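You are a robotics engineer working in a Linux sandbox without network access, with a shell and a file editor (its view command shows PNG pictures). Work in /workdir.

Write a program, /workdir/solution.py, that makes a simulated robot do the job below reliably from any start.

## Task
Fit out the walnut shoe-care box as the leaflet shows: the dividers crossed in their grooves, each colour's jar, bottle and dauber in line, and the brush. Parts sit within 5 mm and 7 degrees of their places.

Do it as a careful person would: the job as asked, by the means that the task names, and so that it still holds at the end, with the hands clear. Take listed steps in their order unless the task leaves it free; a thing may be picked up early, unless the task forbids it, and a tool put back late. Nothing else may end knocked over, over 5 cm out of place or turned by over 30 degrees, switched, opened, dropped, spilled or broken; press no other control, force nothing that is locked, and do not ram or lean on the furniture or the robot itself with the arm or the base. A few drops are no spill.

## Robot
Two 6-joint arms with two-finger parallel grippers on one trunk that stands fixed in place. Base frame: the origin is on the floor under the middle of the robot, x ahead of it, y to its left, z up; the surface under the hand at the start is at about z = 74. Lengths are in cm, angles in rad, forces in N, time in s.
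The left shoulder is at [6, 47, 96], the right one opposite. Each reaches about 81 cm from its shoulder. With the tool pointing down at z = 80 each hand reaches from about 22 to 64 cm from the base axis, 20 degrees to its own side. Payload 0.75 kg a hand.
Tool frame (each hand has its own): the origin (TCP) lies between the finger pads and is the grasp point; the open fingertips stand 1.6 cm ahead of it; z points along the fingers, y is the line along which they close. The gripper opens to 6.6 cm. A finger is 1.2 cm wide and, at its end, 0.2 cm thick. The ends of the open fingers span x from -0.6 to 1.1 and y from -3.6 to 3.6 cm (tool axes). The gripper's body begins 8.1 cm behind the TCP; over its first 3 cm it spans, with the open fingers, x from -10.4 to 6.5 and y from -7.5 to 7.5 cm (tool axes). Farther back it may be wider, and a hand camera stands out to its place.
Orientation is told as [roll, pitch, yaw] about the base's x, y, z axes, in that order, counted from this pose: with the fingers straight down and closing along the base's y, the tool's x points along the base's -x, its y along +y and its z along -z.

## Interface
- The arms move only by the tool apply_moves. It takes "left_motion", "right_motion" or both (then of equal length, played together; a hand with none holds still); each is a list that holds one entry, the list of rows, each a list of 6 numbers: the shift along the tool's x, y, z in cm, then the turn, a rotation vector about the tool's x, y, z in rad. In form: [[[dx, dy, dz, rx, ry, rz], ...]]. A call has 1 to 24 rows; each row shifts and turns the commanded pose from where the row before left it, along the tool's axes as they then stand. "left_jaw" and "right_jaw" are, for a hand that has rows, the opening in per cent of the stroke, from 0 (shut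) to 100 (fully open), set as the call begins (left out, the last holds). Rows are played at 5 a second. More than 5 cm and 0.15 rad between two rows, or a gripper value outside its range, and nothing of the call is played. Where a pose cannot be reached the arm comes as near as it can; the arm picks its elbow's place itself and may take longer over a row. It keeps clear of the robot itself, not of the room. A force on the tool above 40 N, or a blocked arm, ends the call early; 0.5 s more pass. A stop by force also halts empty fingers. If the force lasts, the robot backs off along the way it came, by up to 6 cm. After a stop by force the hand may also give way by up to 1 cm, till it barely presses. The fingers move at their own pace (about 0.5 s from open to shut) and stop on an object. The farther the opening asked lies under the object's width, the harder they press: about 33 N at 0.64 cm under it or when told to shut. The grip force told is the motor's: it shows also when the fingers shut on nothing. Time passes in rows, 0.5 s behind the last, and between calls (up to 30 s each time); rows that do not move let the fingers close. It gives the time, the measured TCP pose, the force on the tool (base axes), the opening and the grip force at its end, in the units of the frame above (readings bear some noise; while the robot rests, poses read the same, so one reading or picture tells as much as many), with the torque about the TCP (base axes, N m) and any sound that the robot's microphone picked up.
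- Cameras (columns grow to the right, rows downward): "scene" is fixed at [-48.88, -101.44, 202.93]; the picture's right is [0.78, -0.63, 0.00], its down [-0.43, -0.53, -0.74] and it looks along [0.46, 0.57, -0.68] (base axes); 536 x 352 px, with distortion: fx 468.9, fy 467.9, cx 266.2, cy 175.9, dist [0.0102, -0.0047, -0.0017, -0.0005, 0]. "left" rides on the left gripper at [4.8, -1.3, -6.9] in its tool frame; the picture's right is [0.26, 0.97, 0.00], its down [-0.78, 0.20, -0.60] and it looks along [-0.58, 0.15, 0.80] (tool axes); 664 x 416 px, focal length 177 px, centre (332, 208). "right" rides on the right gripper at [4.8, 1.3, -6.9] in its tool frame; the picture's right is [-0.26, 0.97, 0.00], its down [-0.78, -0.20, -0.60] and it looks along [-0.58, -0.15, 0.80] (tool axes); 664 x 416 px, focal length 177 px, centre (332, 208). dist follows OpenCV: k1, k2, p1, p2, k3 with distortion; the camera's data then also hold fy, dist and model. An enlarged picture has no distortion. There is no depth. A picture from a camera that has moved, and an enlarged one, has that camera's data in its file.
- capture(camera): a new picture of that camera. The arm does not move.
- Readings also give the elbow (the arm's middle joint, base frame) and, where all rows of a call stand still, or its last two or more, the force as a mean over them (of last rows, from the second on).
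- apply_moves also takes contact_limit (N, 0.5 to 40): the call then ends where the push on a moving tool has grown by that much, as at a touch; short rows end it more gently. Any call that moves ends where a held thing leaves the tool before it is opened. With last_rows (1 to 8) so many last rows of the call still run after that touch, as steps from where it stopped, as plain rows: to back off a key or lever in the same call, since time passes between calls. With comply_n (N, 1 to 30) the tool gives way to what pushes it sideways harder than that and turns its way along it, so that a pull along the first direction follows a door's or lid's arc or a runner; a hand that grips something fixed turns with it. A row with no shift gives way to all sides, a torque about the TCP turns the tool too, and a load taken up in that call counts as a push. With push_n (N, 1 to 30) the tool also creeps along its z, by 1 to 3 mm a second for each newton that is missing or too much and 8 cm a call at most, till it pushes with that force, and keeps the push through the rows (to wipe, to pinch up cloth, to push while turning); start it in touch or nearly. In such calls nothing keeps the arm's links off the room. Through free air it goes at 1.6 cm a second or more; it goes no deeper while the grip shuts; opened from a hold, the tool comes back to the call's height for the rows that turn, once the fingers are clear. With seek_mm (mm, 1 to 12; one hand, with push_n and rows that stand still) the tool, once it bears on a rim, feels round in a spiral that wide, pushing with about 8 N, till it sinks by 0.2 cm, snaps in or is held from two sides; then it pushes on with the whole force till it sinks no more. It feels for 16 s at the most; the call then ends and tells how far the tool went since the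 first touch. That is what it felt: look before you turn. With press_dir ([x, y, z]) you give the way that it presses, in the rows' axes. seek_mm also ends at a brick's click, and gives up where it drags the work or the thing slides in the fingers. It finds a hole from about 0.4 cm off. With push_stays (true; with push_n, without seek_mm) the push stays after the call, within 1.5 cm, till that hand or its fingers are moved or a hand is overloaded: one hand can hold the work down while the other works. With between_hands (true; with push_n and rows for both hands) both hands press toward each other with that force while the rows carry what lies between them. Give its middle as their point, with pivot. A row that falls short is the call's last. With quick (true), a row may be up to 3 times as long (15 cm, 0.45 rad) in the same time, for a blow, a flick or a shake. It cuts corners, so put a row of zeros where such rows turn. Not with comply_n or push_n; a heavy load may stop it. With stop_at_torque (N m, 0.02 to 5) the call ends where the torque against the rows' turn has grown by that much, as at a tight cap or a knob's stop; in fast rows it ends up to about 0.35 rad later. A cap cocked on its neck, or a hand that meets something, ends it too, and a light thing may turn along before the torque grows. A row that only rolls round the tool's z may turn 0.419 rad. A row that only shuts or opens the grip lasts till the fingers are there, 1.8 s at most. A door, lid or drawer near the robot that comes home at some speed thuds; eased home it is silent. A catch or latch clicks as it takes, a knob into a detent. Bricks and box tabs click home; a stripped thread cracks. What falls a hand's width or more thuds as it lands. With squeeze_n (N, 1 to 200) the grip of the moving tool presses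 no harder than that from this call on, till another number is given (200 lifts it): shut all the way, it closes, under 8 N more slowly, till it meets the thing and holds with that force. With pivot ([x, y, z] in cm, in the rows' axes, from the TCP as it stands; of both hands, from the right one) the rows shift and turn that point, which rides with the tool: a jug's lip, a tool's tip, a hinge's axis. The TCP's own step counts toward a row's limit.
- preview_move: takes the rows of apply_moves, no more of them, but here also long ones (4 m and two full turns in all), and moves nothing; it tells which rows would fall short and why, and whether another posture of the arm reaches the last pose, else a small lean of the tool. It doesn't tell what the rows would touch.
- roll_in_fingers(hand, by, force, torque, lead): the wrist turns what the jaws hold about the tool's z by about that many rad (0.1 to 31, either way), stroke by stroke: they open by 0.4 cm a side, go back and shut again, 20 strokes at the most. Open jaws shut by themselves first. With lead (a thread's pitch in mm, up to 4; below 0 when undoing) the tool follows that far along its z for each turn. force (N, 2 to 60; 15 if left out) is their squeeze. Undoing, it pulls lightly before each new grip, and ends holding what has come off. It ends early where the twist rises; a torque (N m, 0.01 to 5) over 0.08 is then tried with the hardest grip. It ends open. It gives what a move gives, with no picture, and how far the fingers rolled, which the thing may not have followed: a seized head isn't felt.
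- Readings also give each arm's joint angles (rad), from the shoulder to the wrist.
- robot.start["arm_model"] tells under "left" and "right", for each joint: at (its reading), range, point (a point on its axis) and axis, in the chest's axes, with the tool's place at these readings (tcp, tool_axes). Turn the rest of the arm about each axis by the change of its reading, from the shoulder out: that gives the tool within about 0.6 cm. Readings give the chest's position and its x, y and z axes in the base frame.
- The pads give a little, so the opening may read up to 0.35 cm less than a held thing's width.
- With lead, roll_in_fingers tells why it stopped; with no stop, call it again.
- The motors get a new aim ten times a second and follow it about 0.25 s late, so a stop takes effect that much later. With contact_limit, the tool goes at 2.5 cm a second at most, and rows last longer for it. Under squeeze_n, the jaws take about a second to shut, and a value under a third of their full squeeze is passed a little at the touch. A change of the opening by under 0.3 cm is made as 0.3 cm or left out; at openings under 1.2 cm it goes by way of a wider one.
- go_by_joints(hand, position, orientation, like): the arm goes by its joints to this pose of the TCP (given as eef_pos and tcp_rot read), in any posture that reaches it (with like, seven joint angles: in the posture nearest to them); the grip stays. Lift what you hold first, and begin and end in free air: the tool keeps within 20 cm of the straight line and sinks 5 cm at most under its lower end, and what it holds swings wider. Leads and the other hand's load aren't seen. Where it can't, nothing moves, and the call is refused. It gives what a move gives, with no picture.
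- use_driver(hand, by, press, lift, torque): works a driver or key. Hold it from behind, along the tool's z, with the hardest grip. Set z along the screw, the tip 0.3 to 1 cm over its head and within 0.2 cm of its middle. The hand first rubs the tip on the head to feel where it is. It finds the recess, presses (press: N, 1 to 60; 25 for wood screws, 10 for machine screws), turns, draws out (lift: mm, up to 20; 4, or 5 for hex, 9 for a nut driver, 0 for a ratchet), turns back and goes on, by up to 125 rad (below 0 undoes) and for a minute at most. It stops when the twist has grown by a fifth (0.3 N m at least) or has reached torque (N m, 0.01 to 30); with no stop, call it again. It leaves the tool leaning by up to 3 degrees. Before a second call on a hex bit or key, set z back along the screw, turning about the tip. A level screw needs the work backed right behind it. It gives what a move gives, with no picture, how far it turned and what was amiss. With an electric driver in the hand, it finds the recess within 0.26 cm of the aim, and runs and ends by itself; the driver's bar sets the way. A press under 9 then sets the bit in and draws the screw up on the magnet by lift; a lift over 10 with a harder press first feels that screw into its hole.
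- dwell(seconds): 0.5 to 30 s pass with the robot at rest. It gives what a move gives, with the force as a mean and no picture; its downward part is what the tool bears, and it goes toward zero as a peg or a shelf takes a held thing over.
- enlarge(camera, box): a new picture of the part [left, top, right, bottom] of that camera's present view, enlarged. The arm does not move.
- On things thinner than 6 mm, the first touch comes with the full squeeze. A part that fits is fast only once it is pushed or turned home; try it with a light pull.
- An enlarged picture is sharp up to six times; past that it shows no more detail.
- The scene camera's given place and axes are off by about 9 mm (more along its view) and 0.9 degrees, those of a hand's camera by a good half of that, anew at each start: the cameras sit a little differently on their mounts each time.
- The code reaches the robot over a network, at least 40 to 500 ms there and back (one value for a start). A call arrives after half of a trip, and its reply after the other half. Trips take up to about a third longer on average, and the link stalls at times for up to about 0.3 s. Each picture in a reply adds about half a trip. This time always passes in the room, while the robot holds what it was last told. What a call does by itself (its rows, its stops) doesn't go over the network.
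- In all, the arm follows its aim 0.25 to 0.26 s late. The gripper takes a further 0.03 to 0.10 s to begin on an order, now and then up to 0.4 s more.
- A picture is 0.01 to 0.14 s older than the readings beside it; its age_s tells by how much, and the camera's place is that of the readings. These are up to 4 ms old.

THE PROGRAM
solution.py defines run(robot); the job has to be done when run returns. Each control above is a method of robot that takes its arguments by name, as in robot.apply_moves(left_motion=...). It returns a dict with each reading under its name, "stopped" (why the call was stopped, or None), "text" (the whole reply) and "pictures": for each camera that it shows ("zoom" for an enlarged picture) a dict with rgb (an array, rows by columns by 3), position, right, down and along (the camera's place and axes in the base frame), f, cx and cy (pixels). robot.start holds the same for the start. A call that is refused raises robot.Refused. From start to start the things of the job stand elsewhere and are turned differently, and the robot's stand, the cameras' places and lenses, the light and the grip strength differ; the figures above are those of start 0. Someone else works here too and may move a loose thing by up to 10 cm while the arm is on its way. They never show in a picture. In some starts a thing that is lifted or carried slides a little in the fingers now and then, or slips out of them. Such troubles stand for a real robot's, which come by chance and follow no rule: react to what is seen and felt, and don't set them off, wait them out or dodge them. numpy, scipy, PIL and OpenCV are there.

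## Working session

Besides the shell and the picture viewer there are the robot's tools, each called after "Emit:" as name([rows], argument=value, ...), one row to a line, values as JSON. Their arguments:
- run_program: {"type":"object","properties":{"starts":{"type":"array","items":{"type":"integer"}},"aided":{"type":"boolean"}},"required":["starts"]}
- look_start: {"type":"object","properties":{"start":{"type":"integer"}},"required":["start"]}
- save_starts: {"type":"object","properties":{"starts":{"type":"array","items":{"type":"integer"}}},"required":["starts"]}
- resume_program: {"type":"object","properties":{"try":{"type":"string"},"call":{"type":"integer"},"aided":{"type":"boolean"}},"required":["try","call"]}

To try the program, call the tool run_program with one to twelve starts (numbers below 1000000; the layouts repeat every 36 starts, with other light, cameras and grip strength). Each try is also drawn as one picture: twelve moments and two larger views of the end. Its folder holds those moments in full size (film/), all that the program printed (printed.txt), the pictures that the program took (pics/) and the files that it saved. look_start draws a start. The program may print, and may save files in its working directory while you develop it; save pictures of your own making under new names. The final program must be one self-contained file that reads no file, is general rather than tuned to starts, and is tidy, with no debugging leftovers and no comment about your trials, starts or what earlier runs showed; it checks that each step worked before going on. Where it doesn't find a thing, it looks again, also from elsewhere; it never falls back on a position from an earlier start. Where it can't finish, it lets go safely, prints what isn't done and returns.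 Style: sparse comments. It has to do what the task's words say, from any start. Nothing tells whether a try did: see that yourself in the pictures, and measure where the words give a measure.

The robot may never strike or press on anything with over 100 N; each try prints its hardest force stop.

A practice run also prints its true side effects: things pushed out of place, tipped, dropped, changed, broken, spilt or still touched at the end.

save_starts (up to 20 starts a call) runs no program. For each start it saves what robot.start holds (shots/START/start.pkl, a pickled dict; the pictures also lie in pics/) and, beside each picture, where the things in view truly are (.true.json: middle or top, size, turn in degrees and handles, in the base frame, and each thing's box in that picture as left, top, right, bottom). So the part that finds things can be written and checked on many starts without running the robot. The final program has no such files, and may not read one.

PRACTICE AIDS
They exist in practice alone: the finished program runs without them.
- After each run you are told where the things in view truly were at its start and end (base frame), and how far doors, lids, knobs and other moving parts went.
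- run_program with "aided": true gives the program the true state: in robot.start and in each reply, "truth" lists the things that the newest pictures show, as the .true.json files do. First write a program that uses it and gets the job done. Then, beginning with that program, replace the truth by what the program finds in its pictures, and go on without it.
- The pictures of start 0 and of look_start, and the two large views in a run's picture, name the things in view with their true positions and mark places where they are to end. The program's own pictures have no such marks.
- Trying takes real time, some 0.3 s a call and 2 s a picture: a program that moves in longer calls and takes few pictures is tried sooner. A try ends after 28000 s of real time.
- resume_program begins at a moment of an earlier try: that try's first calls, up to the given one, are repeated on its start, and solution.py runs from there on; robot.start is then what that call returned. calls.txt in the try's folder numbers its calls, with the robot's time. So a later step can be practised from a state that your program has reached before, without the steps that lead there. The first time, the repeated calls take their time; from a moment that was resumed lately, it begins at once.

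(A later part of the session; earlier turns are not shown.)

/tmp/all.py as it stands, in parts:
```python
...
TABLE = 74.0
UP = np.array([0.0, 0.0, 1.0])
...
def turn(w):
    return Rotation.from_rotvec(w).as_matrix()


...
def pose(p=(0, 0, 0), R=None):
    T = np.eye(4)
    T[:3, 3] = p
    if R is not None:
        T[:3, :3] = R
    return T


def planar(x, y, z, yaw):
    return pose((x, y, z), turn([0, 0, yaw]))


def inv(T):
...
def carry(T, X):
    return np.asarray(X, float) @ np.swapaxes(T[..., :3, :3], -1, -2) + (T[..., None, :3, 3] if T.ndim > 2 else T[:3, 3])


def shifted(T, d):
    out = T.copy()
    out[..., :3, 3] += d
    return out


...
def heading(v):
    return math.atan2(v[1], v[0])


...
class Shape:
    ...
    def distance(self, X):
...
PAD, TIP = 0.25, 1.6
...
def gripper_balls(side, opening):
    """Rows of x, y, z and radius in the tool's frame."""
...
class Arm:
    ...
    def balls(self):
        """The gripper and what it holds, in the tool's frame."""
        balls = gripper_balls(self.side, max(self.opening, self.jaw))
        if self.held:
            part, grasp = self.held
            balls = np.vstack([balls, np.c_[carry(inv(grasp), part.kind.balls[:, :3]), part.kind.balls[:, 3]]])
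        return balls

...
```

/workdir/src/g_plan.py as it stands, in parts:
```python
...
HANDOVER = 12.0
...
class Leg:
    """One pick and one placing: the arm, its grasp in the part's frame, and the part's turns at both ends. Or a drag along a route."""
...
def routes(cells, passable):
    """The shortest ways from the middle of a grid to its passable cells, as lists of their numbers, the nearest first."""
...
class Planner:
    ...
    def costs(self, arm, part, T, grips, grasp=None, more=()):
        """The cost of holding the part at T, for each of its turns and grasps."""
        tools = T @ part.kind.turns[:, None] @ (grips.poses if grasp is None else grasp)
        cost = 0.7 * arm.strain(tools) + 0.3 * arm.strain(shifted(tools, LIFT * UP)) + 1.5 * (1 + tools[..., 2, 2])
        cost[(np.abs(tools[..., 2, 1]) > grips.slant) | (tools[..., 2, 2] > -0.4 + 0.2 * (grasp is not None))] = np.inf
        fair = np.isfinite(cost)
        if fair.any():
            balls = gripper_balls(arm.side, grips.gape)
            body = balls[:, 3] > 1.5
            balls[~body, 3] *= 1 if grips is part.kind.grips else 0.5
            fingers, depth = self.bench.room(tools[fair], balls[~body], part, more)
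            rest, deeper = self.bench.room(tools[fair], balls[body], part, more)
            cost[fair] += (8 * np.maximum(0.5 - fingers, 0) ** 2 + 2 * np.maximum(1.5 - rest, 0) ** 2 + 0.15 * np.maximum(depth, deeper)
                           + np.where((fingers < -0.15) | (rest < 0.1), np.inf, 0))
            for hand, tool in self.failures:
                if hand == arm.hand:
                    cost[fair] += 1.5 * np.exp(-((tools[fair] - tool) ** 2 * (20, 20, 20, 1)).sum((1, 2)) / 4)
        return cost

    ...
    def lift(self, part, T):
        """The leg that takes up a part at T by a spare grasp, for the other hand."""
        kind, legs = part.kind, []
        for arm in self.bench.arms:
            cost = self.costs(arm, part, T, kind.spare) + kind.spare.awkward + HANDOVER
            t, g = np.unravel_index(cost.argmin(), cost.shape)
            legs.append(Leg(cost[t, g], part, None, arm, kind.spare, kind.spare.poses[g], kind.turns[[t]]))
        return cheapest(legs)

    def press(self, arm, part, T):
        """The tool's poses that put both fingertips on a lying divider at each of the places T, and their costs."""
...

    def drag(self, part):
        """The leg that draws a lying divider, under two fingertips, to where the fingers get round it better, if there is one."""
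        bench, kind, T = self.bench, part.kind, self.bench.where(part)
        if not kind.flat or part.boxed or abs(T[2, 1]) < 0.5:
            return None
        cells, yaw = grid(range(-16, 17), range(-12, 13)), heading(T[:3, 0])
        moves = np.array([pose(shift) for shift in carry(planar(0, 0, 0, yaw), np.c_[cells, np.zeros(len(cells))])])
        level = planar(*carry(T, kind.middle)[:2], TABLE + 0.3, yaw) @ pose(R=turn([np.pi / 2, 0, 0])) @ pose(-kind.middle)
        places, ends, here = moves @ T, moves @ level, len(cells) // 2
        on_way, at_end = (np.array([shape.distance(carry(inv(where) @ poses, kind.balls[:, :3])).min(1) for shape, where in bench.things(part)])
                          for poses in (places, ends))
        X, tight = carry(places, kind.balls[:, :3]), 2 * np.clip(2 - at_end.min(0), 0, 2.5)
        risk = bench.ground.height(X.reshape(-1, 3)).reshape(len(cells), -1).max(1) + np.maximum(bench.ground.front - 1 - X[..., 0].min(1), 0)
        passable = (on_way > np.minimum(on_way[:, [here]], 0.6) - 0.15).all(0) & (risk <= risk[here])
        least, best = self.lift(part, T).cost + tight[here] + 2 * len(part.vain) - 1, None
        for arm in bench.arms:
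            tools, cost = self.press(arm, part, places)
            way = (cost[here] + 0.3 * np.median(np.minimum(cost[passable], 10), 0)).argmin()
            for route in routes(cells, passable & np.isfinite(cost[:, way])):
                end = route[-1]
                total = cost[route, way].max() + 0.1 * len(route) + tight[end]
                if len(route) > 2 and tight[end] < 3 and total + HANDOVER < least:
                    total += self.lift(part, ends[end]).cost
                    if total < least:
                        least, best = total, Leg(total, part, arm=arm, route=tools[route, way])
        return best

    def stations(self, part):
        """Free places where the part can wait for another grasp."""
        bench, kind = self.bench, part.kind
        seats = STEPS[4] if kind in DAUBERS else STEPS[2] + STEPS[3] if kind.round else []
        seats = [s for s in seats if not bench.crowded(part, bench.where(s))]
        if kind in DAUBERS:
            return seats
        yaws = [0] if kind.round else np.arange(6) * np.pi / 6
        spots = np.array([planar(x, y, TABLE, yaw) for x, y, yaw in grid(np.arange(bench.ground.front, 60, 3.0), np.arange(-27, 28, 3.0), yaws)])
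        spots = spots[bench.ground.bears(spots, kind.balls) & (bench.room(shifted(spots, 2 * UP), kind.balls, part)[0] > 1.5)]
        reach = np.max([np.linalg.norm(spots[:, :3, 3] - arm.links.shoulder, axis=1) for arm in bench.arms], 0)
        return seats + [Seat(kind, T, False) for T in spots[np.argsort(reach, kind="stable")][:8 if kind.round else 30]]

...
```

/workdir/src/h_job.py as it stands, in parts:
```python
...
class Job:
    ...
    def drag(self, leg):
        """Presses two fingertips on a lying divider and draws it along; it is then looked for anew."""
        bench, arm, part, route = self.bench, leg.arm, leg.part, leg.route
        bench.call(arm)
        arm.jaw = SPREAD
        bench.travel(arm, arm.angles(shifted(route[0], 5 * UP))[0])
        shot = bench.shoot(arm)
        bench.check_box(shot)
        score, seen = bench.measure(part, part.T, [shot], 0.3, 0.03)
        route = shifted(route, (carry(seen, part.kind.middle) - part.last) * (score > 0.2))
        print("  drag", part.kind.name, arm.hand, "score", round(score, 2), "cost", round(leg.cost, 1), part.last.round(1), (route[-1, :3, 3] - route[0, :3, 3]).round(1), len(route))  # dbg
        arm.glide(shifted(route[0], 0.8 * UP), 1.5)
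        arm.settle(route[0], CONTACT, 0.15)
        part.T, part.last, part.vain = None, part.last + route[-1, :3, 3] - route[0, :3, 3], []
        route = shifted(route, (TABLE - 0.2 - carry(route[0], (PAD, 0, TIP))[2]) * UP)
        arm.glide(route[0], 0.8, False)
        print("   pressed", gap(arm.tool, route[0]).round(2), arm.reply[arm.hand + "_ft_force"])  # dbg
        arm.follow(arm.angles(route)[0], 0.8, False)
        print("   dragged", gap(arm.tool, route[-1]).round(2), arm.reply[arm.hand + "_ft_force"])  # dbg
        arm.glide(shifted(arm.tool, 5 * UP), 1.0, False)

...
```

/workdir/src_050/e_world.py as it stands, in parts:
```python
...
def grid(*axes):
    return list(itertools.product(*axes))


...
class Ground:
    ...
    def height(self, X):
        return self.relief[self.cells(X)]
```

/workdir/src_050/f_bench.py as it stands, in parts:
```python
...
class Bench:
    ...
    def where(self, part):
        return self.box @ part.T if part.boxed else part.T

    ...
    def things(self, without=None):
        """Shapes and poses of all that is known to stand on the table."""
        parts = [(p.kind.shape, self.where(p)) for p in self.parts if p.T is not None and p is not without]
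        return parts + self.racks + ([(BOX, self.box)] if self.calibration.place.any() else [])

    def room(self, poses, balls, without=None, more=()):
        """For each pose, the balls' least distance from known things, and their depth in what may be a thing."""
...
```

```bash
cd /workdir && cat src/b_shapes.py
```

```text
# ---------------------------------------------------------------- shapes

COLOURS = ("black", "brown", "red", "blue")
MATERIALS = ("walnut", "felt", "pine", "beech", "white", "finger") + COLOURS + tuple(c + " labelled" for c in COLOURS)


class Shape:
    """Sampled edges for the fitting, and blocks and cylinders for hiding and for clearance."""

    def __init__(self):
        self.rows, self.cones = [], []
        self.blocks, self.cylinders = [], []
        self.table = None

    def bounds(self):
        solids = self.blocks + [((-r, -r, z0), (r, r, z1)) for r, z0, z1 in self.cylinders]
        return np.array([np.min(solids, (0, 1)), np.max(solids, (0, 1))])

    def centre(self):
        return self.bounds.mean(0)

    def extent(self):
        return self.bounds[1] - self.centre

    def edge(self, P, Q, na, nb, material, step=0.35, concave=False):
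        P, Q, na, nb = np.array(P, float), np.array(Q, float), unit(na), unit(nb)
        n = max(1, round(np.linalg.norm(Q - P) / step))
        sign = 1 if concave else -1
        sa, sb = sign * unit(nb - na * (na @ nb)), sign * unit(na - nb * (na @ nb))
        for t in (np.arange(n) + 0.5) / n:
            self.rows.append(np.r_[P + t * (Q - P), na, nb, sa, sb, MATERIALS.index(material)])

    def rim(self, outline, level, normal, material, axes=np.eye(3), step=0.35):
        """Edges between a flat face and its walls; the solid lies left of the outline."""
        for P, Q in zip(outline, outline[1:] + outline[:1]):
            out = np.array([Q[1] - P[1], P[0] - Q[0], 0])
            self.edge(axes @ (*P, level), axes @ (*Q, level), axes @ (0, 0, normal), axes @ out, material, step)

    def corners(self, outline, lo, hi, material, axes=np.eye(3), step=0.35):
        for O, P, Q in zip(outline[-1:] + outline[:-1], outline, outline[1:] + outline[:1]):
            na, nb = np.array([P[1] - O[1], O[0] - P[0], 0]), np.array([Q[1] - P[1], P[0] - Q[0], 0])
            if np.cross(na, nb)[2] > 0:
                self.edge(axes @ (*P, lo), axes @ (*P, hi), axes @ na, axes @ nb, material, step)

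    def lathe(self, profile, materials):
        """A turned body from (radius, height) points, listed from the foot to the top."""
        flat = [unit([z1 - z0, r0 - r1]) for (r0, z0), (r1, z1) in zip(profile, profile[1:])]
        for i, material in enumerate(materials):
            (r0, z0), (r1, z1) = profile[i:i + 2]
            if material is None:
                continue
            if abs(z1 - z0) > 0.25:
                self.cones.append((r0, z0, r1, z1, MATERIALS.index(material)))
            if i and flat[i - 1][0] * flat[i][1] - flat[i - 1][1] * flat[i][0] > 0.1:
                for a in np.linspace(0, 2 * np.pi, int(12 + 14 * r0), endpoint=False):
                    e = np.array([math.cos(a), math.sin(a), 0])
                    na, nb = (e * n[0] + UP * n[1] for n in flat[i - 1:i + 1])
                    self.edge(e * r0 + UP * z0, e * r0 + UP * z0, na, nb, material)

    def edges(self, eye, up):
        """Points, tangents, inward directions and materials of the edges that show from the eye."""
        if self.table is None:
            self.table = np.array(self.rows)
        X, na, nb, sa, sb = (self.table[:, i:i + 3] for i in range(0, 15, 3))
        sight = unit(eye - X)
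        fa, fb = (na * sight).sum(1) > 0.02, (nb * sight).sum(1) > 0.02
        lit = (na - nb) @ up
        use_a = fa & (~fb | (lit > 0.55))
        use_b = fb & (~fa | (lit < -0.55))
        keep = use_a | use_b
        inward = np.where(use_a[:, None], sa, sb)
        parts = [np.c_[X, unit(np.cross(na, nb)), inward, self.table[:, 15]][keep]]
        reach, facing = max(math.hypot(eye[0], eye[1]), 1e-6), heading(eye)
        for r0, z0, r1, z1, material in self.cones:
            slope = (r1 - r0) / (z1 - z0)
            cos = (r0 + slope * (eye[2] - z0)) / reach
            if abs(cos) >= 1:
                continue
            n = max(2, round((z1 - z0) / 0.25))
            z = z0 + (z1 - z0) * (np.arange(n) + 0.5) / n
            for a in (facing + math.acos(cos), facing - math.acos(cos)):
                e = np.array([math.cos(a), math.sin(a), 0])
                rest = np.tile(np.r_[unit(e * slope + UP), -e, material], (n, 1))
                parts.append(np.c_[np.outer(r0 + slope * (z - z0), e) + np.outer(z, UP), rest])
        E = np.concatenate(parts)
        return E[~self.hides(E[:, :3], eye, -0.03)]

    def hides(self, X, eye, grow=0.0):
        d = eye - X
        d = np.where(np.abs(d) < 1e-9, 1e-9, d)
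        hidden = np.zeros(len(X), bool)
        for lo, hi in self.blocks:
            t0, t1 = (np.subtract(lo, grow) - X) / d, (np.add(hi, grow) - X) / d
            near, far = np.minimum(t0, t1).max(1), np.maximum(t0, t1).min(1)
            hidden |= (near < far) & (far > 0) & (near < 1)
        for r, z0, z1 in self.cylinders:
            a, b = (d[:, :2] ** 2).sum(1), (d[:, :2] * X[:, :2]).sum(1)
            root = np.sqrt(np.maximum(b * b - a * ((X[:, :2] ** 2).sum(1) - (r + grow) ** 2), 0))
            t0, t1 = (z0 - grow - X[:, 2]) / d[:, 2], (z1 + grow - X[:, 2]) / d[:, 2]
            near = np.maximum((-b - root) / a, np.minimum(t0, t1))
            far = np.minimum((-b + root) / a, np.maximum(t0, t1))
            hidden |= (near < far) & (far > 0) & (near < 1)
        return hidden

    def distance(self, X):
        best = np.full(X.shape[:-1], 99.0)
        for lo, hi in self.blocks:
            d = np.maximum(np.subtract(lo, X), X - hi)
            best = np.minimum(best, np.linalg.norm(np.maximum(d, 0), axis=-1) + np.minimum(d.max(-1), 0))
        if self.cylinders:
            radius = np.hypot(X[..., 0], X[..., 1])
            for r, z0, z1 in self.cylinders:
                a, b = radius - r, np.maximum(z0 - X[..., 2], X[..., 2] - z1)
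                best = np.minimum(best, np.hypot(np.maximum(a, 0), np.maximum(b, 0)) + np.minimum(np.maximum(a, b), 0))
        return best


def rectangle(x0, x1, y0, y1):
    return [(x0, y0), (x1, y0), (x1, y1), (x0, y1)]


# The box's frame: x towards the rail with the holes, y away from the brush bay, z from the table.
RIM, FLOOR = 4.4, 1.0
COLUMNS = (11.45, 5.65, -0.15, -5.95)
GROOVES = (8.55, 2.75, -3.05)
CROSS = (-1.1, 2.75)
JAR_ROW, BOTTLE_ROW, HOLE_ROW, BAY = -4.0, 1.8, 6.2, -11.85


def box_shape():
    s = Shape()
    outer, bay = rectangle(-7.6, 7.6, -15.05, 15.05), rectangle(-7.0, 7.0, -14.25, -9.45)
    g, x = 0.36, CROSS[0]
    well = [(-6.6, -8.55), (x - g, -8.55), (x - g, -8.95), (x + g, -8.95), (x + g, -8.55), (4.4, -8.55)]
    for y in GROOVES[::-1]:
        well += [(4.4, y - g), (4.8, y - g), (4.8, y + g), (4.4, y + g)]
    well += [(4.4, 14.05), (x + g, 14.05), (x + g, 14.45), (x - g, 14.45), (x - g, 14.05), (-6.6, 14.05)]
    for y in GROOVES:
        well += [(-6.6, y + g), (-7.0, y + g), (-7.0, y - g), (-6.6, y - g)]
    holes = [[(HOLE_ROW + 0.66 * math.cos(a), y - 0.66 * math.sin(a)) for a in np.arange(16) * np.pi / 8] for y in COLUMNS]
    for outline in [outer, well[::-1], bay[::-1]] + holes:
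        s.rim(outline, RIM, 1, "walnut", step=0.3)
    s.corners(outer, 1.0, RIM, "walnut")
    for outline in (rectangle(-6.6, 4.4, -8.55, 14.05), rectangle(-7.0, 4.4, -14.25, -9.45)):
        for P, Q in zip(outline, outline[1:] + outline[:1]):
            s.edge((*P, 1.06), (*Q, 1.06), UP, (P[1] - Q[1], Q[0] - P[0], 0), "felt", 0.4, concave=True)
    s.blocks = [((-7.6, -15.05, 0), (7.6, 15.05, FLOOR)), ((-7.6, -15.05, 0), (7.6, -14.25, RIM)),
                ((-7.6, -15.05, 0), (-7.0, 15.05, RIM)), ((7.0, -15.05, 0), (7.6, 15.05, RIM)),
                ((-7.0, 14.45, 0), (7.0, 15.05, RIM)), ((-7.0, -9.45, 0), (7.0, -8.95, RIM)),
                ((4.8, -9.0, 0), (7.0, 14.5, RIM))]
    for y in COLUMNS:
        s.blocks += [((-7.0, y - 2.54, 0), (-6.6, y + 2.54, RIM)), ((4.4, y - 2.54, 0), (4.8, y + 2.54, RIM))]
    for x in (JAR_ROW, BOTTLE_ROW):
        s.blocks += [((x - 2.54, 14.05, 0), (x + 2.54, 14.45, RIM)), ((x - 2.54, -8.95, 0), (x + 2.54, -8.55, RIM))]
    return s


def divider_shape(long):
    s = Shape()
    half = 11.65 if long else 5.85
    outline = [(-half, 0)]
    if not long:
        outline += [(-0.36, 0), (-0.36, 1.75), (0.36, 1.75), (0.36, 0)]
    outline += [(half, 0), (half, 3.4)]
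    if long:
        for x in (5.8, 0, -5.8):
            outline += [(x + 0.36, 3.4), (x + 0.36, 1.65), (x - 0.36, 1.65), (x - 0.36, 3.4)]
    outline += [(-half, 3.4)]
    axes = np.array([[1.0, 0, 0], [0, 0, -1], [0, 1, 0]])
    s.rim(outline, 0.3, 1, "pine", axes, 0.25)
    s.rim(outline, -0.3, -1, "pine", axes, 0.25)
    s.corners(outline, -0.3, 0.3, "pine", axes, 0.1)
    if long:
        s.blocks = [((-half, -0.3, 0), (half, 0.3, 1.65))]
        s.blocks += [((a, -0.3, 0), (b, 0.3, 3.4)) for a, b in ((-half, -6.16), (-5.44, -0.36), (0.36, 5.44), (6.16, half))]
    else:
        s.blocks = [((-half, -0.3, 1.75), (half, 0.3, 3.4)), ((-half, -0.3, 0), (-0.36, 0.3, 3.4)), ((0.36, -0.3, 0), (half, 0.3, 3.4))]
    return s


def jar_shape(colour):
    s = Shape()
    s.lathe([(0, 0), (2.1, 0), (2.3, 0.25), (2.3, 3.35), (2.05, 3.7), (2.05, 5.3), (0, 5.3)],
            [colour + " labelled"] * 3 + [colour] * 3)
    s.cylinders = [(2.28, 0.2, 3.35), (2.04, 0, 5.3)]
    return s


def bottle_shape(colour):
    s = Shape()
    s.lathe([(0, 0), (2.05, 0), (2.25, 0.25), (2.25, 5.0), (1.75, 5.85), (1.15, 6.35), (1.15, 8.4), (0, 8.4)],
            [colour + " labelled"] * 3 + [colour] * 2 + ["white"] * 2)
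    s.cylinders = [(2.23, 0.2, 5.0), (1.73, 0, 5.85), (1.14, 0, 8.4)]
    return s


def dauber_shape(colour):
    s = Shape()
    s.lathe([(0, 0), (0.55, 0), (0.55, 7.3), (0.62, 8.1), (1.08, 8.9), (1.08, 9.7), (0.7, 10.4), (0, 10.4)],
            [colour, colour, None, colour, colour, colour, colour])
    s.cylinders = [(0.54, 0, 10.4), (1.06, 8.9, 9.7), (0.69, 8.3, 10.4)]
    return s


def brush_shape():
    s = Shape()
    outline = [(cx + 1.4 * math.cos(a), cy + 1.4 * math.sin(a))
               for k, (cx, cy) in enumerate(((5.0, 0.55), (-5.0, 0.55), (-5.0, -0.55), (5.0, -0.55)))
               for a in (k + np.arange(4) / 3) * np.pi / 2]
    s.rim(outline, 4.9, 1, "beech")
    s.rim(outline, 3.1, -1, "beech")
    s.corners(outline, 3.1, 4.9, "beech")
    s.blocks = [((-5.0, -1.94, 3.1), (5.0, 1.94, 4.9)), ((-6.38, -0.55, 3.1), (6.38, 0.55, 4.9)), ((-5.9, -1.5, 0), (5.9, 1.5, 4.9))]
    return s


# The fingers' middle lies beside the TCP by PAD along the tool's x; their ends are TIP ahead of it.
PAD, TIP = 0.25, 1.6


def finger_shape(side, opening):
    s = Shape()
    ring = [[np.array([PAD + x, side * (opening / 2 + y), TIP - d]) for x, y in
             ((0.5 + 0.227 * d, 0.02 + 0.088 * d), (0.5 + 0.227 * d, 0.1 + 0.389 * d),
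              (-0.5 - 0.326 * d, 0.1 + 0.389 * d), (-0.5 - 0.326 * d, 0.02 + 0.088 * d))] for d in (0, 3)]
    normals = [unit(side * np.cross(ring[1][i] - ring[0][i], ring[0][(i + 1) % 4] - ring[0][i])) for i in range(4)]
    for i in range(4):
        s.edge(ring[0][i], ring[1][i], normals[i - 1], normals[i], "finger", 0.15)
        s.edge(ring[0][i], ring[0][(i + 1) % 4], normals[i], UP, "finger", 0.06)
    return s


def finger_hull(side, opening):
    points = [(PAD + sx * w, side * (opening / 2 + y), z) for sx in (-1, 1)
              for w, ys, z in ((0.6, (-0.07, 0.2), TIP + 0.08), (2.3, (0.3, 2.75), -3.5), (2.5, (0.3, 3.3), -5.0)) for y in ys]
    return np.array(points + [(1.0, side * (opening / 2 + 9), -6.0), (-3.0, side * (opening / 2 + 0.3), -8.0)])


def gripper_shape():
    s = Shape()
    s.blocks = [((-10.4, -7.5, -28), (6.8, 7.5, -6)), ((-2.3, -5, -6), (2.6, 5, -2)), ((-1.4, -2.8, -2), (1.7, 2.8, TIP))]
    return s


def gripper_balls(side, opening):
    """Rows of x, y, z and radius in the tool's frame."""
    balls = [(4.9, -1.3 * side, -7.9, 1.9), (3.5, -1.0 * side, -10.0, 1.6), (-5, 0, -10.8, 2.8), (-8, 0, -10.8, 2.8),
             (0, 0, -9.6, 2.6), (0, 0, -14, 4), (0, 0, -19, 4), (-5, 0, -15, 3)]
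    for sign in (1, -1):
        balls += [(0, sign * (opening / 2 + 2.6), -6, 2.3), (0, sign * 5.2, -9.6, 2.6)]
        for d in (0.05, 0.8, 1.7, 2.8, 4.0, 5.2):
            r = 0.05 + 0.15 * d
            for x in np.linspace(r - 0.5 - 0.326 * d, 0.5 + 0.227 * d - r, 2 if d < 1 else 3):
                balls.append((PAD + x, sign * (opening / 2 + 0.06 + 0.239 * d), TIP - d, r))
    return np.array(balls)
```

```bash
cd /workdir && sed -n 1,175p src/e_world.py && cat dev/t70.py dev/t71.py
```

```text
# ---------------------------------------------------------------- what is where

CONTACT = np.array([PAD, 0, 0.9])
HALF_TURN = planar(0, 0, 0, np.pi)


def ring(radius, z, n=6):
    return [(radius * math.cos(a), radius * math.sin(a), z) for a in np.arange(n) * 2 * np.pi / n]


def grid(*axes):
    return list(itertools.product(*axes))


def stand(*sizes):
    s = Shape()
    s.blocks = [((-x / 2, -y / 2, 0), (x / 2, y / 2, z)) for x, y, z in sizes]
    return s


class Rest:
    """A way to lie, with its middle over the origin, and by how much its tilt is unsure."""

    def __init__(self, kind, roll, pitch, height):
        R = turn([0, pitch, 0]) @ turn([roll, 0, 0])
        upright = roll == pitch == 0
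        lowest = ((kind.balls[:, :3] - kind.middle) @ R[2] - kind.balls[:, 3]).min()
        self.T = pose((0, 0, height - lowest), R) @ pose(-kind.middle)
        self.probes = kind.probes if upright else kind.bulk
        self.boxed = height >= FLOOR
        self.tilt = 0.15 if (roll + abs(pitch)) % (np.pi / 2) or height == RIM else 0.0 if upright else 0.04
        self.yaws = [0] if upright and kind.round else np.arange(0, np.pi * (2 - upright), (0.8 if upright else 1.4) / kind.size.max())


class Grips:
    """Grasps that close on one width, as tool poses in the part's frame, and how awkward each is.

    A way is x and z of the spot, the tool's cant about x, its lean, and how far its tips pass the spot."""

    def __init__(self, shape, width, ways, steepest=np.pi, slack=1.7, slant=0.25):
        ways = np.array(ways)
        poses = np.array([pose((x, 0, z), turn([cant, 0, 0])) @ tool_pose((0, 0, 0), 0, lean) @ pose((-PAD, 0, past - TIP))
                          for x, z, cant, lean, past in ways])
        balls = np.vstack([gripper_balls(side, width) for side in (1, -1)])
        clear = (shape.distance(carry(poses, balls[:, :3])) - 1.25 * balls[:, 3])[:, balls[:, 3] > 0.4].min(1) > -0.2
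        x, _, cant, lean, _ = ways[clear].T
        skew = np.abs(np.sin(2 * cant))
        self.width, self.gape, self.poses, self.slant = width, min(OPEN, width + slack), poses[clear], slant + skew.max() / 2
        self.awkward = 0.04 * x * x + 0.5 * (lean < -0.1) + 3 * (lean > steepest) + 3 * (skew > 0.1) + 2 * skew


class Kind:
    """A sort of part. Probes are (material, weight, points): inside it, or with a weight below 0 beside it.

    The probes fit a part that stands, the bulk fits it any way up. The grips seat it; the spare ones only pass it on."""

    def __init__(self, name, shape, probes, bulk, size, grips, spare, base=0.0, rack=None, sure=1.3):
        self.name, self.shape, self.probes, self.bulk, self.size = name, shape, probes, bulk, np.array(size)
        self.grips, self.spare, self.rack, self.sure = Grips(shape, *grips), Grips(shape, *spare), rack, sure
        self.round, self.flat = size[0] == size[1], size[1] < 1
        self.middle = np.array([0, 0, size[2] / 2])
        r = size[1] / 2
        self.balls = np.array([(x, 0, z, r) for x in np.linspace(r - size[0] / 2, size[0] / 2 - r, 1 if self.round else 9)
                               for z in np.linspace(r, size[2] - r, 4 if self.round else 2)])
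        self.turns = np.array([planar(0, 0, 0, a) for a in np.arange(0, 2 * np.pi, np.pi / (12 if self.round else 1))])
        tilts = grid([0], (0, 0.5, 1.0, np.pi / 2)) if self.round else grid((0, 0.75, np.pi / 2), (0, -3 / size[0], 3 / size[0]))
        self.rests = [Rest(self, 0, 0, base)] + [Rest(self, roll, pitch, height) for roll, pitch in tilts for height in (0, FLOOR, RIM)]


LEANS = np.radians(np.r_[-64:-40:4, -40:40:8, 40:65:4])
SIDELONG = np.radians([-120, -105, -90, -75, -60, 60, 75, 90, 105, 120])
ACROSS = grid((-np.pi / 2, np.pi / 2), np.radians(np.arange(-40, 41, 10)))
BOX, GRIPPER = box_shape(), gripper_shape()
BOX_PROBES = [("felt", 0.3, grid((-3.5, -1, 1.5), (-5, 0, 5, 10), [1]) + grid((-4, 0, 4), [-11.9], [1])),
              ("walnut", 0.7, grid((-7.1, 5.2, 7.1), np.arange(-8, 15, 3.1), [4]) + grid((-5, -1, 3), (-14.6, -9, 14.6), [4])),
              ("walnut", -0.3, grid((-9.5, 9.5), (-10, 0, 10), [4.5]) + grid((-4, 4), (-17, 17), [4.5]))]


def divider(long):
    half = 11.65 if long else 5.85
    xs = [x for x in np.arange(0.7 - half, half - 0.5, (half - 0.7) / (7 if long else 4)) if not long or abs((x + 2.9) % 5.8 - 2.9) > 0.6]
    ends = (-half - 1, half + 1)
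    probes = [("pine top", 1, grid(xs, [0], [3.4])), ("pine top", -0.8, grid(xs, (-0.9, 0.9), [3.4])), ("pine top", -0.2, grid(ends, [0], [3.4]))]
    bulk = [("pine", 1, grid(xs, [0], (0.7, 2.7))), ("pine", -0.6, grid(xs, [0], (-0.9, 4.3))), ("pine", -0.3, grid(ends, [0], (0.7, 2.7)))]
    grips = 0.6, grid((-8.7, -2.9, 2.9, 8.7) if long else (-2.9, 2.9), [2.75], [0], LEANS, [0.7])
    spots = (-9.8, -3.5, 3.5, 9.8) if long else (-4.8, -3.5, 3.5, 4.8)
    spare = 3.4, [(x, 1.7, cant, lean, 0.2 - abs(math.tan(lean)) / 2) for x in spots for cant, lean in ACROSS], np.pi, 1.0, 0.55
    return Kind("long divider" if long else "short divider", divider_shape(long), probes, bulk, (2 * half, 0.6, 3.4), grips, spare,
                0.8, stand((1.16 * half + 2, 2.0, 2.0), (1.16 * half + 2.7, 4.9, 0.8)), 1.2)


def jar(c):
    probes = [(c + " top", 0.7, ring(1.5, 5.3) + ring(0.6, 5.3, 3)), (c + " top", -0.7, ring(3, 5.3)), (c, 0.3, ring(1.2, 3.8))]
    bulk = [(c, 0.8, ring(1.3, 3.8) + ring(1.3, 4.8)), (c, 0.2, ring(1.3, 0.5)), (c, -0.7, ring(3.3, 4.6) + ring(1, 6.7))]
    grips, spare = (4.1, grid([0], [4.75], [0], LEANS, [0.7])), (4.6, grid([0], [1.3], [0], SIDELONG, [0.7]))
    return Kind(c + " jar", jar_shape(c), probes, bulk, (4.6, 4.6, 5.3), grips, spare)


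def bottle(c):
    probes = [("white top", 0.6, ring(0.7, 8.4)), ("white top", -0.6, ring(1.9, 8.4)), (c, 0.6, ring(1.8, 4.8)), (c, -0.3, ring(3.8, 4))]
    bulk = [("white", 0.4, ring(0.5, 7.7)), ("white", -0.3, ring(2.1, 7.7)), (c, 0.7, ring(1.2, 5.0) + ring(1.2, 0.5, 3)), (c, -0.4, ring(3.5, 5))]
    grips, spare = (2.3, grid([0], [7.45], [0], LEANS, [0.7])), (4.5, grid([0], [3.0], [0], SIDELONG, [0.7]))
    return Kind(c + " bottle", bottle_shape(c), probes, bulk, (4.5, 4.5, 8.4), grips, spare, sure=1.25)


def dauber(c):
    m, band = c.replace("black", "dark"), ("brass", 0.3, [(0, 0, 7.7)])
    probes = [(m, 0.7, ring(0.6, 9.6)), (m, 0.4, grid([0], [0], (4.4, 5.2, 6, 6.8))), band, (m, -1, ring(1.7, 5.2) + ring(2, 9.6))]
    bulk = [(m, 0.4, ring(0.5, 9.3)), (m, 0.5, grid([0], [0], np.arange(1, 7))), band, (m, -1, ring(1.6, 2) + ring(1.6, 5) + ring(2.1, 9.3))]
    grips, spare = (2.1, grid([0], [9.3], [0], LEANS, [0.7]), 0.66), (1.1, grid([0], (2.2, 5.4), [0], SIDELONG, [0.5]))
    return Kind(c + " dauber", dauber_shape(c), probes, bulk, (2.2, 2.2, 10.4), grips, spare, 0.6, stand((4.2, 4.2, 3.0)), 1.1)


def brush():
    xs = np.linspace(-5.2, 5.2, 6)
    beside = grid((-4, 0, 4), (-2.9, 2.9), [4.8]) + grid((-7.4, 7.4), (-0.8, 0.8), [4.8])
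    probes = [("beech top", 1, grid(xs, (-1, 1), [4.8])), ("beech top", -0.8, beside)]
    bulk = [("beech", 0.7, grid(xs, (-1, 1), [4.1])), ("black", 0.3, grid(xs, [0], [1.4])), ("beech", -0.6, beside + grid(xs, [0], [6.2]))]
    spots = -2.5, 0, 2.5
    grips = 4.0, grid(spots, [4.25], [0], LEANS, [0.7]) + grid(spots, [3.95], (-0.55, -0.35, 0.35, 0.55), LEANS, [0.7])
    spare = 5.0, [(x, 2.5, cant, lean, 0.7) for x in (-3, 3) for cant, lean in ACROSS]
    return Kind("brush", brush_shape(), probes, bulk, (12.8, 4.0, 5.0), grips, spare)


LONG, SHORT, BRUSH = divider(True), divider(False), brush()
JARS, BOTTLES, DAUBERS = ([make(c) for c in COLOURS] for make in (jar, bottle, dauber))


def finger_hulls(arm, angles, opening):
    return [carry(arm.camera(angles) @ inv(arm.mount), finger_hull(side, opening)) for side in (1, -1)]


class Shot(View):
    """A hand camera's picture, colour-balanced; its pose follows the arm's calibration."""

    def __init__(self, arm, picture, angles, opening):
        super().__init__(picture, arm.camera(angles), finger_hulls(arm, angles, opening))
        colour = self.table_colour(arm.cast, 0.07)
        if colour is not None:
            arm.level = 0.3 * arm.level + 0.7 * colour.mean()
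        self.balance(arm.level * arm.cast * TABLE_COLOUR / TABLE_COLOUR.mean())
        self.arm, self.angles = arm, angles
        self.refresh()

    def refresh(self):
        self.camera, self.tool = self.arm.camera(self.angles), self.arm.true_pose(self.angles)


def learn_camera(arm, takes):
    """Finds the camera's colour cast, and its place beside the fingers, from (picture, angles, opening)."""
    mount = arm.mount
    views = [View(picture, arm.camera(angles), finger_hulls(arm, angles, opening)) for picture, angles, opening in takes]
    colours = [c for c in (view.table_colour(1, 0.3) for view in views) if c is not None] or [TABLE_COLOUR]
    arm.cast = np.median([c / c.mean() for c in colours], 0) * TABLE_COLOUR.mean() / TABLE_COLOUR
    arm.level = np.median([c.mean() for c in colours])
    sights = []
    for picture, _, opening in takes[:5]:
        view = View(picture, mount)
        view.balance(arm.level * arm.cast * TABLE_COLOUR / TABLE_COLOUR.mean())
        sights += [(view, finger_shape(side, opening), np.eye(4)) for side in (1, -1)]
    tips = np.array([PAD, 0, TIP])
    found = max((fit(sights, loose(tips, (0.4, 0.4, 0.8), 0.009, mount[:3, :3])) for _ in range(3)), key=lambda f: f.score)
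    arm.mount = shifted(mount, tips - carry(found.motion, tips)) if found.score > 0.4 else mount


class Calibration:
    """A Kalman filter over both arms' errors and the box's place, fed by every picture of the box."""

    ARM = [0.02, 0.012, 0.012, 0.04, 0.03, 0.04, 0.08, 0.08, 0.1, 0.009, 0.009, 0.009]
    JITTER = np.array([0.5, 0.6, 0.8, 2.0, 2.0, 1.5]) / 1000

    def __init__(self, arms):
        self.arms = arms
from state import *
def saved(run,b,numbers,opening=6.6):
    out=[]
    for k in numbers:
        f=glob.glob(f'/workdir/runs/{run}/pics/%03d_*.png'%k)[0]; hand=f.split('_')[-1][:-4]; arm=b.arms[HANDS.index(hand)]
        p=dict(json.load(open(f[:-3]+'json')),rgb=cv2.imread(f)[...,::-1].copy())
        out.append(Shot(arm,p,arm.links.solve(picture_pose(p)@inv(arm.given_mount))[0],opening))
    return out
def scene():
    b=cached('051_start3119'); P=pictures('051_start3119'); b.first=shots_of(b,P,range(1,21))
    for p,s in zip(b.parts[:3],STEPS[0]+STEPS[1][1:]): b.put(p,b.where(s)); p.seat=s
    part=b.parts[3]; part.T=None; part.last=np.array([42,1,80.])
    return b,part
if __name__=='__main__':
    b,part=scene(); ims=[]
    for nums in ((200,203,206),(210,212,214),(218,220,222)):
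        shots=[b.anchor(s) for s in saved('050_start3119',b,nums)]; part.T=None
        c=part.last[:2]; t=time.time()
        print(b.find(part,Chart(shots,c-21,c+21),0.45-0.225,0.01),time.time()-t)
        pl=Planner(b); print('lift',pl.lift(part).cost)
        ims+=[draw(s,[(part.kind.shape,b.where(part))]+[(sh,T,(255,0,0)) for sh,T in b.racks[:0]],3,(560,420)) for s in shots]
    cv2.imwrite('/workdir/view/a.png',np.vstack([np.hstack(ims[i:i+3]) for i in range(0,9,3)]))
from t70 import *
b,part=scene()
for nums in ((200,203,206),(210,212,214)):
    shots=[b.anchor(s) for s in saved('050_start3119',b,nums)]; part.T=None
    c=part.last[:2]; b.find(part,Chart(shots,c-21,c+21),0,0.01)
    pl=Planner(b); t=time.time(); leg=pl.drag(part); print('drag',leg and leg.cost,round(time.time()-t,1))
    if leg: print(leg.arm.hand,leg.route[0,:3,2],carry(leg.route,[(PAD,0,TIP)])[:,0,:2].round(1).tolist())
```

```bash
cd /workdir && python3 - <<'EOF'
import re
p='src/g_plan.py'; s=open(p).read()
a=s.index('    def drag(self, part):'); b=s.index('    def stations(self, part):')
s=s[:a]+'''    def drag(self, part):
        """The leg that draws a lying divider to where the fingers get round one of its ends, if that is worth it."""
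        bench, kind, T = self.bench, part.kind, self.bench.where(part)
        if not kind.flat or part.boxed or abs(T[2, 1]) < 0.5 or not part.searches:
            return None
        cells, yaw = grid(range(-16, 17), range(-12, 13)), heading(T[:3, 0])
        moves = np.array([pose(shift) for shift in carry(planar(0, 0, 0, yaw), np.c_[cells, np.zeros(len(cells))])])
        level = planar(*carry(T, kind.middle)[:2], TABLE + 0.3, yaw) @ pose(R=turn([np.pi / 2, 0, 0])) @ pose(-kind.middle)
        places, ends, here = moves @ T, moves @ level, len(cells) // 2
        on_way, at_end = (np.array([shape.distance(carry(inv(where) @ poses, kind.balls[:, :3])) for shape, where in bench.things(part)])
                          for poses in (places, ends))
        on_way, space = on_way.min(2), np.maximum(at_end[..., :4].min((0, 2)), at_end[..., -4:].min((0, 2)))
        X = carry(places, kind.balls[:, :3])
        risk = bench.ground.height(X.reshape(-1, 3)).reshape(len(cells), -1).max(1) + np.maximum(bench.ground.front - 1 - X[..., 0].min(1), 0)
        passable = (on_way > np.minimum(on_way[:, [here]], 0.6) - 0.15).all(0) & (risk <= risk[here])
        least, best = self.lift(part, T).cost - 3 + 20 * len(part.vain) * (space[here] < 2), None
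        for arm in bench.arms:
            tools, cost = self.press(arm, part, places)
            way = (cost[here] + 0.3 * np.median(np.minimum(cost[passable], 10), 0)).argmin()
            for route in routes(cells, passable & np.isfinite(cost[:, way])):
                total = cost[route, way].max() + 0.1 * len(route)
                if len(route) > 2 and space[route[-1]] > 2.8 and total + HANDOVER < least:
                    total += self.lift(part, ends[route[-1]]).cost
                    if total < least:
                        least, best = total, Leg(total, part, arm=arm, route=tools[route, way])
        return best

'''+s[b:]
s=s.replace('''            balls[~body, 3] *= 1 if grips is part.kind.grips else 0.5
            fingers, depth = self.bench.room(tools[fair], balls[~body], part, more)
''','''            balls[~body, 3] *= 1 if grips is part.kind.grips else 0.5
            fingers, depth = self.bench.room(tools[fair], balls[~body], part, more)
''')
open(p,'w').write(s)
p='src/h_job.py'; s=open(p).read()
s=s.replace("route = shifted(route, (TABLE - 0.2 - carry(route[0], (PAD, 0, TIP))[2]) * UP)","route = shifted(route, -0.8 * UP)")
open(p,'w').write(s)
EOF
cat dev/state.py | head -80; grep -n "def room" -A12 src/f_bench.py | head -3; grep -n "class Ground" -A50 src/e_world.py
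```

```text
from lib import *
import io,contextlib
class Fake:
    def __init__(self,start): self.start=start
class Replay:
    """Gives the recorded replies in order."""
    def __init__(self,R): self.start,self.calls,self.i=R['start'],R['calls'],0
    def __getattr__(self,name):
        def call(**k):
            n,_,r=self.calls[self.i]; self.i+=1; assert n==name,(n,name,self.i)
            r=dict(r); r['pictures']={c:dict(p,rgb=cv2.imdecode(p['rgb'],1)) for c,p in r['pictures'].items()}
            return r
        return call
def surveyed(run):
    """The bench after the survey of a recorded run, from its pictures."""
    R=pickle.load(open(glob.glob(f'/workdir/runs/{run}')[0]+'/rec.pkl','rb'))
    b=Bench(Fake(R['start'])); takes={h:[] for h in HANDS}; order=[]
    for n,k,r in R['calls']:
        if n=='apply_moves': b.arms['right_motion' in k].note(r)
        if n=='capture' and len(order)<20:
            h=k['camera']; a=b.arms[HANDS.index(h)]; p=r['pictures'][h]
            takes[h].append((dict(p,rgb=cv2.imdecode(p['rgb'],1)),a.now,a.opening)); order.append(h)
    with contextlib.redirect_stdout(io.StringIO()):
        shots=[]
        for a in b.arms:
            learn_camera(a,takes[a.hand][:6]); shots+=[Shot(a,*k) for k in takes[a.hand]]
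        b.find_box(shots)
        for v in shots: v.refresh()
        chart=Chart(shots); b.ground=Ground(chart,b.box)
        for p in b.parts: b.find(p,chart)
    b.racks=[(p.kind.rack,shifted(p.T,(0,0,TABLE-p.T[2,3]))) for p in b.parts if p.T is not None and p.kind.rack]
    b.ground.explain(b.things())
    return b
def cached(run):
    f=f'/workdir/dev/cache/{run}.pkl'
    if not glob.glob(f):
        b=surveyed(run)
        pickle.dump(dict(start=b.arms[0].robot.start,place=b.calibration.place,parts=[p.T for p in b.parts],ground=b.ground.__dict__,errors=[a.error for a in b.arms]),open(f,'wb'))
    S=pickle.load(open(f,'rb')); b=Bench(Fake(S['start'])); b.calibration.place=S['place']
    for a,e in zip(b.arms,S['errors']): a.error=e
    for p,T in zip(b.parts,S['parts']):
        if T is not None: b.put(p,T)
    b.racks=[(p.kind.rack,shifted(p.T,(0,0,TABLE-p.T[2,3]))) for p in b.parts if p.T is not None and p.kind.rack]
    b.ground=Ground.__new__(Ground); b.ground.__dict__.update(S['ground'])
    return b
def pictures(run):
    R=pickle.load(open(glob.glob(f'/workdir/runs/{run}')[0]+'/rec.pkl','rb')); out=[]; op={h:6.6 for h in HANDS}
    for n,k,r in R['calls']:
        for h in HANDS: op[h]=r.get(h+'_opening',op[h])
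        if n=='capture': out.append((k['camera'],r['pictures'][k['camera']],op[k['camera']],r.get('truth',[])))
    return out
def shots_of(b,P,numbers):
    """Shots from recorded pictures; the cameras are learnt from the survey's."""
    def take(k):
        hand,p,opening,_=P[k-1]; arm=b.arms[HANDS.index(hand)]
        return arm,(dict(p,rgb=cv2.imdecode(p['rgb'],1)),arm.links.solve(picture_pose(p)@inv(arm.given_mount))[0],opening)
    if not getattr(b,'learnt',0):
        b.learnt=1; b.calibration.covariance*=0.02
        for arm,first in zip(b.arms,(1,7)): learn_camera(arm,[take(k)[1] for k in range(first,first+6)])
    return [Shot(a,*t) for a,t in map(take,numbers)]
def seat_all(b,n):
    seats=[s for step in STEPS for s in step][:n]
    for s in seats:
        p=next(p for p in b.parts if p.kind is s.kind and p.seat is None); b.put(p,b.where(s)); p.seat=s
52:    def room(self, poses, balls, without=None, more=()):
53-        """For each pose, the balls' least distance from known things, and their depth in what may be a thing."""
54-        X = carry(poses, balls[:, :3]).reshape(-1, 3)
287:class Ground:
288-    """The bare table, and how high the unknown things on it can be: no view passes through them."""
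289-
290-    def __init__(self, chart, box):
291-        self.floor, self.cell, self.front = chart.floor, chart.cell, None
292-        self.bare = cv2.distanceTransform((chart.map("table", 0) > 0.6).astype(np.uint8), cv2.DIST_L2, 3) * self.cell
293-        self.relief, solid = np.zeros(self.bare.shape, np.float32), self.floor[..., 0] > box[0, 3] - 18
294-        for z in np.arange(0, 17, 1.6):
295-            solid &= sum((weight > 0.1) * likeness ** 2 for likeness, weight in chart.layers("table", z)) < 0.7
296-            self.relief[solid] = z + 1.6
297-        self.relief = cv2.morphologyEx(self.relief, cv2.MORPH_OPEN, np.ones((9, 9)))
298-        leaflet = (self.floor[..., 0] - box[0, 3] - 19) / 0.55
299-        self.relief = np.clip(np.maximum(self.relief, leaflet), 0, 28).astype(np.float32)
300-
301-    def explain(self, things):
302-        self.front = min(T[0, 3] for _, T in things)
303-        for shape, T in things:
304-            X = carry(inv(T), self.floor)
305-            beyond = (np.abs(X - shape.centre)[..., :2] - shape.extent[:2]).max(-1)
306-            self.relief[beyond < 2.5] = 0
307-            self.bare = np.minimum(self.bare, beyond - 1)
308-        self.relief = cv2.dilate(self.relief, np.ones((7, 7)))
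309-
310-    def cells(self, X):
311-        return tuple(np.clip(np.rint((X[:, :2] - self.floor[0, 0, :2]) / self.cell), 0, np.array(self.bare.shape) - 1).astype(int).T)
312-
313-    def bears(self, poses, balls):
314-        """Tells for each pose whether bare table lies under the balls, no nearer to its edge than the parts stood."""
315-        X = carry(poses, balls[:, :3])
316-        bare = self.bare[self.cells(X.reshape(-1, 3))].reshape(len(poses), -1)
317-        return ((bare > 0.7 * balls[:, 3]) & (X[..., 0] > self.front - 1)).all(1)
318-
319-    def height(self, X):
320-        return self.relief[self.cells(X)]
```

```bash
cd /workdir && python3 - <<'EOF'
p='src/g_plan.py'; s=open(p).read()
s=s.replace('''            cost = self.costs(arm, part, T, kind.spare) + kind.spare.awkward + HANDOVER
''','''            cost, balls = self.costs(arm, part, T, kind.spare) + kind.spare.awkward + HANDOVER, gripper_balls(arm.side, kind.spare.gape)
            free = self.bench.room(T @ kind.turns[:, None] @ kind.spare.poses, balls[balls[:, 3] > 0.4], part)[0]
            cost += 4 * np.maximum(0.8 - free.reshape(cost.shape), 0) * kind.flat
''')
open(p,'w').write(s)
EOF
./build.sh && grep -n "def carry" -A6 src/a_geometry.py && cat dev/lib.py | head -20 && grep -E "find long|find short" runs/052_start2403/log.txt runs/052_start2405/log.txt | tail -22
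```

```text
54:def carry(T, X):
55-    return np.asarray(X, float) @ np.swapaxes(T[..., :3, :3], -1, -2) + (T[..., None, :3, 3] if T.ndim > 2 else T[:3, 3])
56-
57-
58-def shifted(T, d):
59-    out = T.copy()
60-    out[..., :3, 3] += d
import glob,sys,pickle,time,json
_src=''.join(open(f).read() for f in sorted(glob.glob('/workdir/src/*.py')))
open('/tmp/all.py','w').write(_src)
exec(compile(_src,'/tmp/all.py','exec'))
sys.path.insert(0,'/workdir/dev')
from sheet import sheet
np.set_printoptions(suppress=True,precision=3,linewidth=190)
def camT(p): return pose(p['position'],Rotation.from_matrix(np.array([p['right'],p['down'],p['along']]).T).as_matrix())
def rd(r,h): return pose(r[h+'_eef_pos'],Rotation.from_euler('xyz',r[h+'_tcp_rot']).as_matrix()@DOWN_TOOL)
def draw(view,items,scale=2,crop=None):
    im=np.clip(view.rgb[...,::-1],0,255).astype(np.uint8).copy()
    im[view.free<.5]//=2
    im=cv2.resize(im,None,fx=scale,fy=scale,interpolation=cv2.INTER_CUBIC)
    allu=[]
    for it in items:
        shape,T=it[:2]; col=it[2] if len(it)>2 else (0,255,255)
        E=shape.edges(carry(inv(T),view.eye),T[2,:3]); u=(view.project(carry(T,E[:,:3]))+.5)*scale
        allu.append(u)
        for x,y in u.astype(int):
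            if 0<=x<im.shape[1] and 0<=y<im.shape[0]: im[y,x]=col; im[y-1,x]=col
runs/052_start2403/log.txt:   find long divider 1 1.66 0 [ 33.49 -15.24  76.59   0.     0.     1.  ]
runs/052_start2403/log.txt:   find short divider 1 1.56 0 [ 32.65 -36.06  76.48   0.     0.     1.  ]
runs/052_start2403/log.txt:   find short divider 1 1.57 0 [ 32.41 -44.47  76.43   0.     0.     1.  ]
runs/052_start2403/log.txt:   find short divider 1 1.49 0 [ 32.53 -40.21  76.53   0.     0.     1.  ]
runs/052_start2403/log.txt:   find long divider 28 1.38 0 [ 37.14 -15.75  75.08  -0.    -1.     0.02]
runs/052_start2403/log.txt:   find long divider 28 1.35 0 [ 37.13 -15.75  74.97   0.    -1.     0.1 ]
runs/052_start2403/log.txt:   find long divider 28 1.43 0 [ 37.13 -15.72  75.03  -0.01  -1.     0.06]
runs/052_start2403/log.txt:   find long divider 28 1.42 0 [ 37.14 -15.72  75.    -0.    -1.     0.07]
runs/052_start2403/log.txt:   find long divider 28 1.43 0 [ 37.15 -15.71  75.02  -0.01  -1.     0.06]
runs/052_start2403/log.txt:   find long divider 28 1.42 0 [ 37.16 -15.72  75.03  -0.01  -1.     0.05]
runs/052_start2405/log.txt:   find long divider 1 1.63 0 [36.45  1.35 76.54  0.    0.    1.  ]
runs/052_start2405/log.txt:   find short divider 1 1.6 0 [ 41.54 -22.45  76.51   0.     0.     1.  ]
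runs/052_start2405/log.txt:   find short divider 1 1.59 0 [ 41.22 -26.59  76.53   0.     0.     1.  ]
runs/052_start2405/log.txt:   find short divider 1 1.54 0 [ 40.88 -30.8   76.54   0.     0.     1.  ]
runs/052_start2405/log.txt:   find long divider 28 1.74 0 [41.37  8.21 75.08  0.   -0.89 -0.45]
runs/052_start2405/log.txt:   find long divider 28 1.63 0 [42.29  7.99 75.    0.   -0.9  -0.44]
runs/052_start2405/log.txt:   find long divider 28 1.62 0 [42.3   7.99 75.    0.   -0.9  -0.44]
runs/052_start2405/log.txt:   find long divider 28 1.6 0 [42.3   7.99 75.02  0.   -0.9  -0.44]
runs/052_start2405/log.txt:   find long divider 28 1.61 0 [42.3   7.99 75.    0.01 -0.9  -0.44]
```

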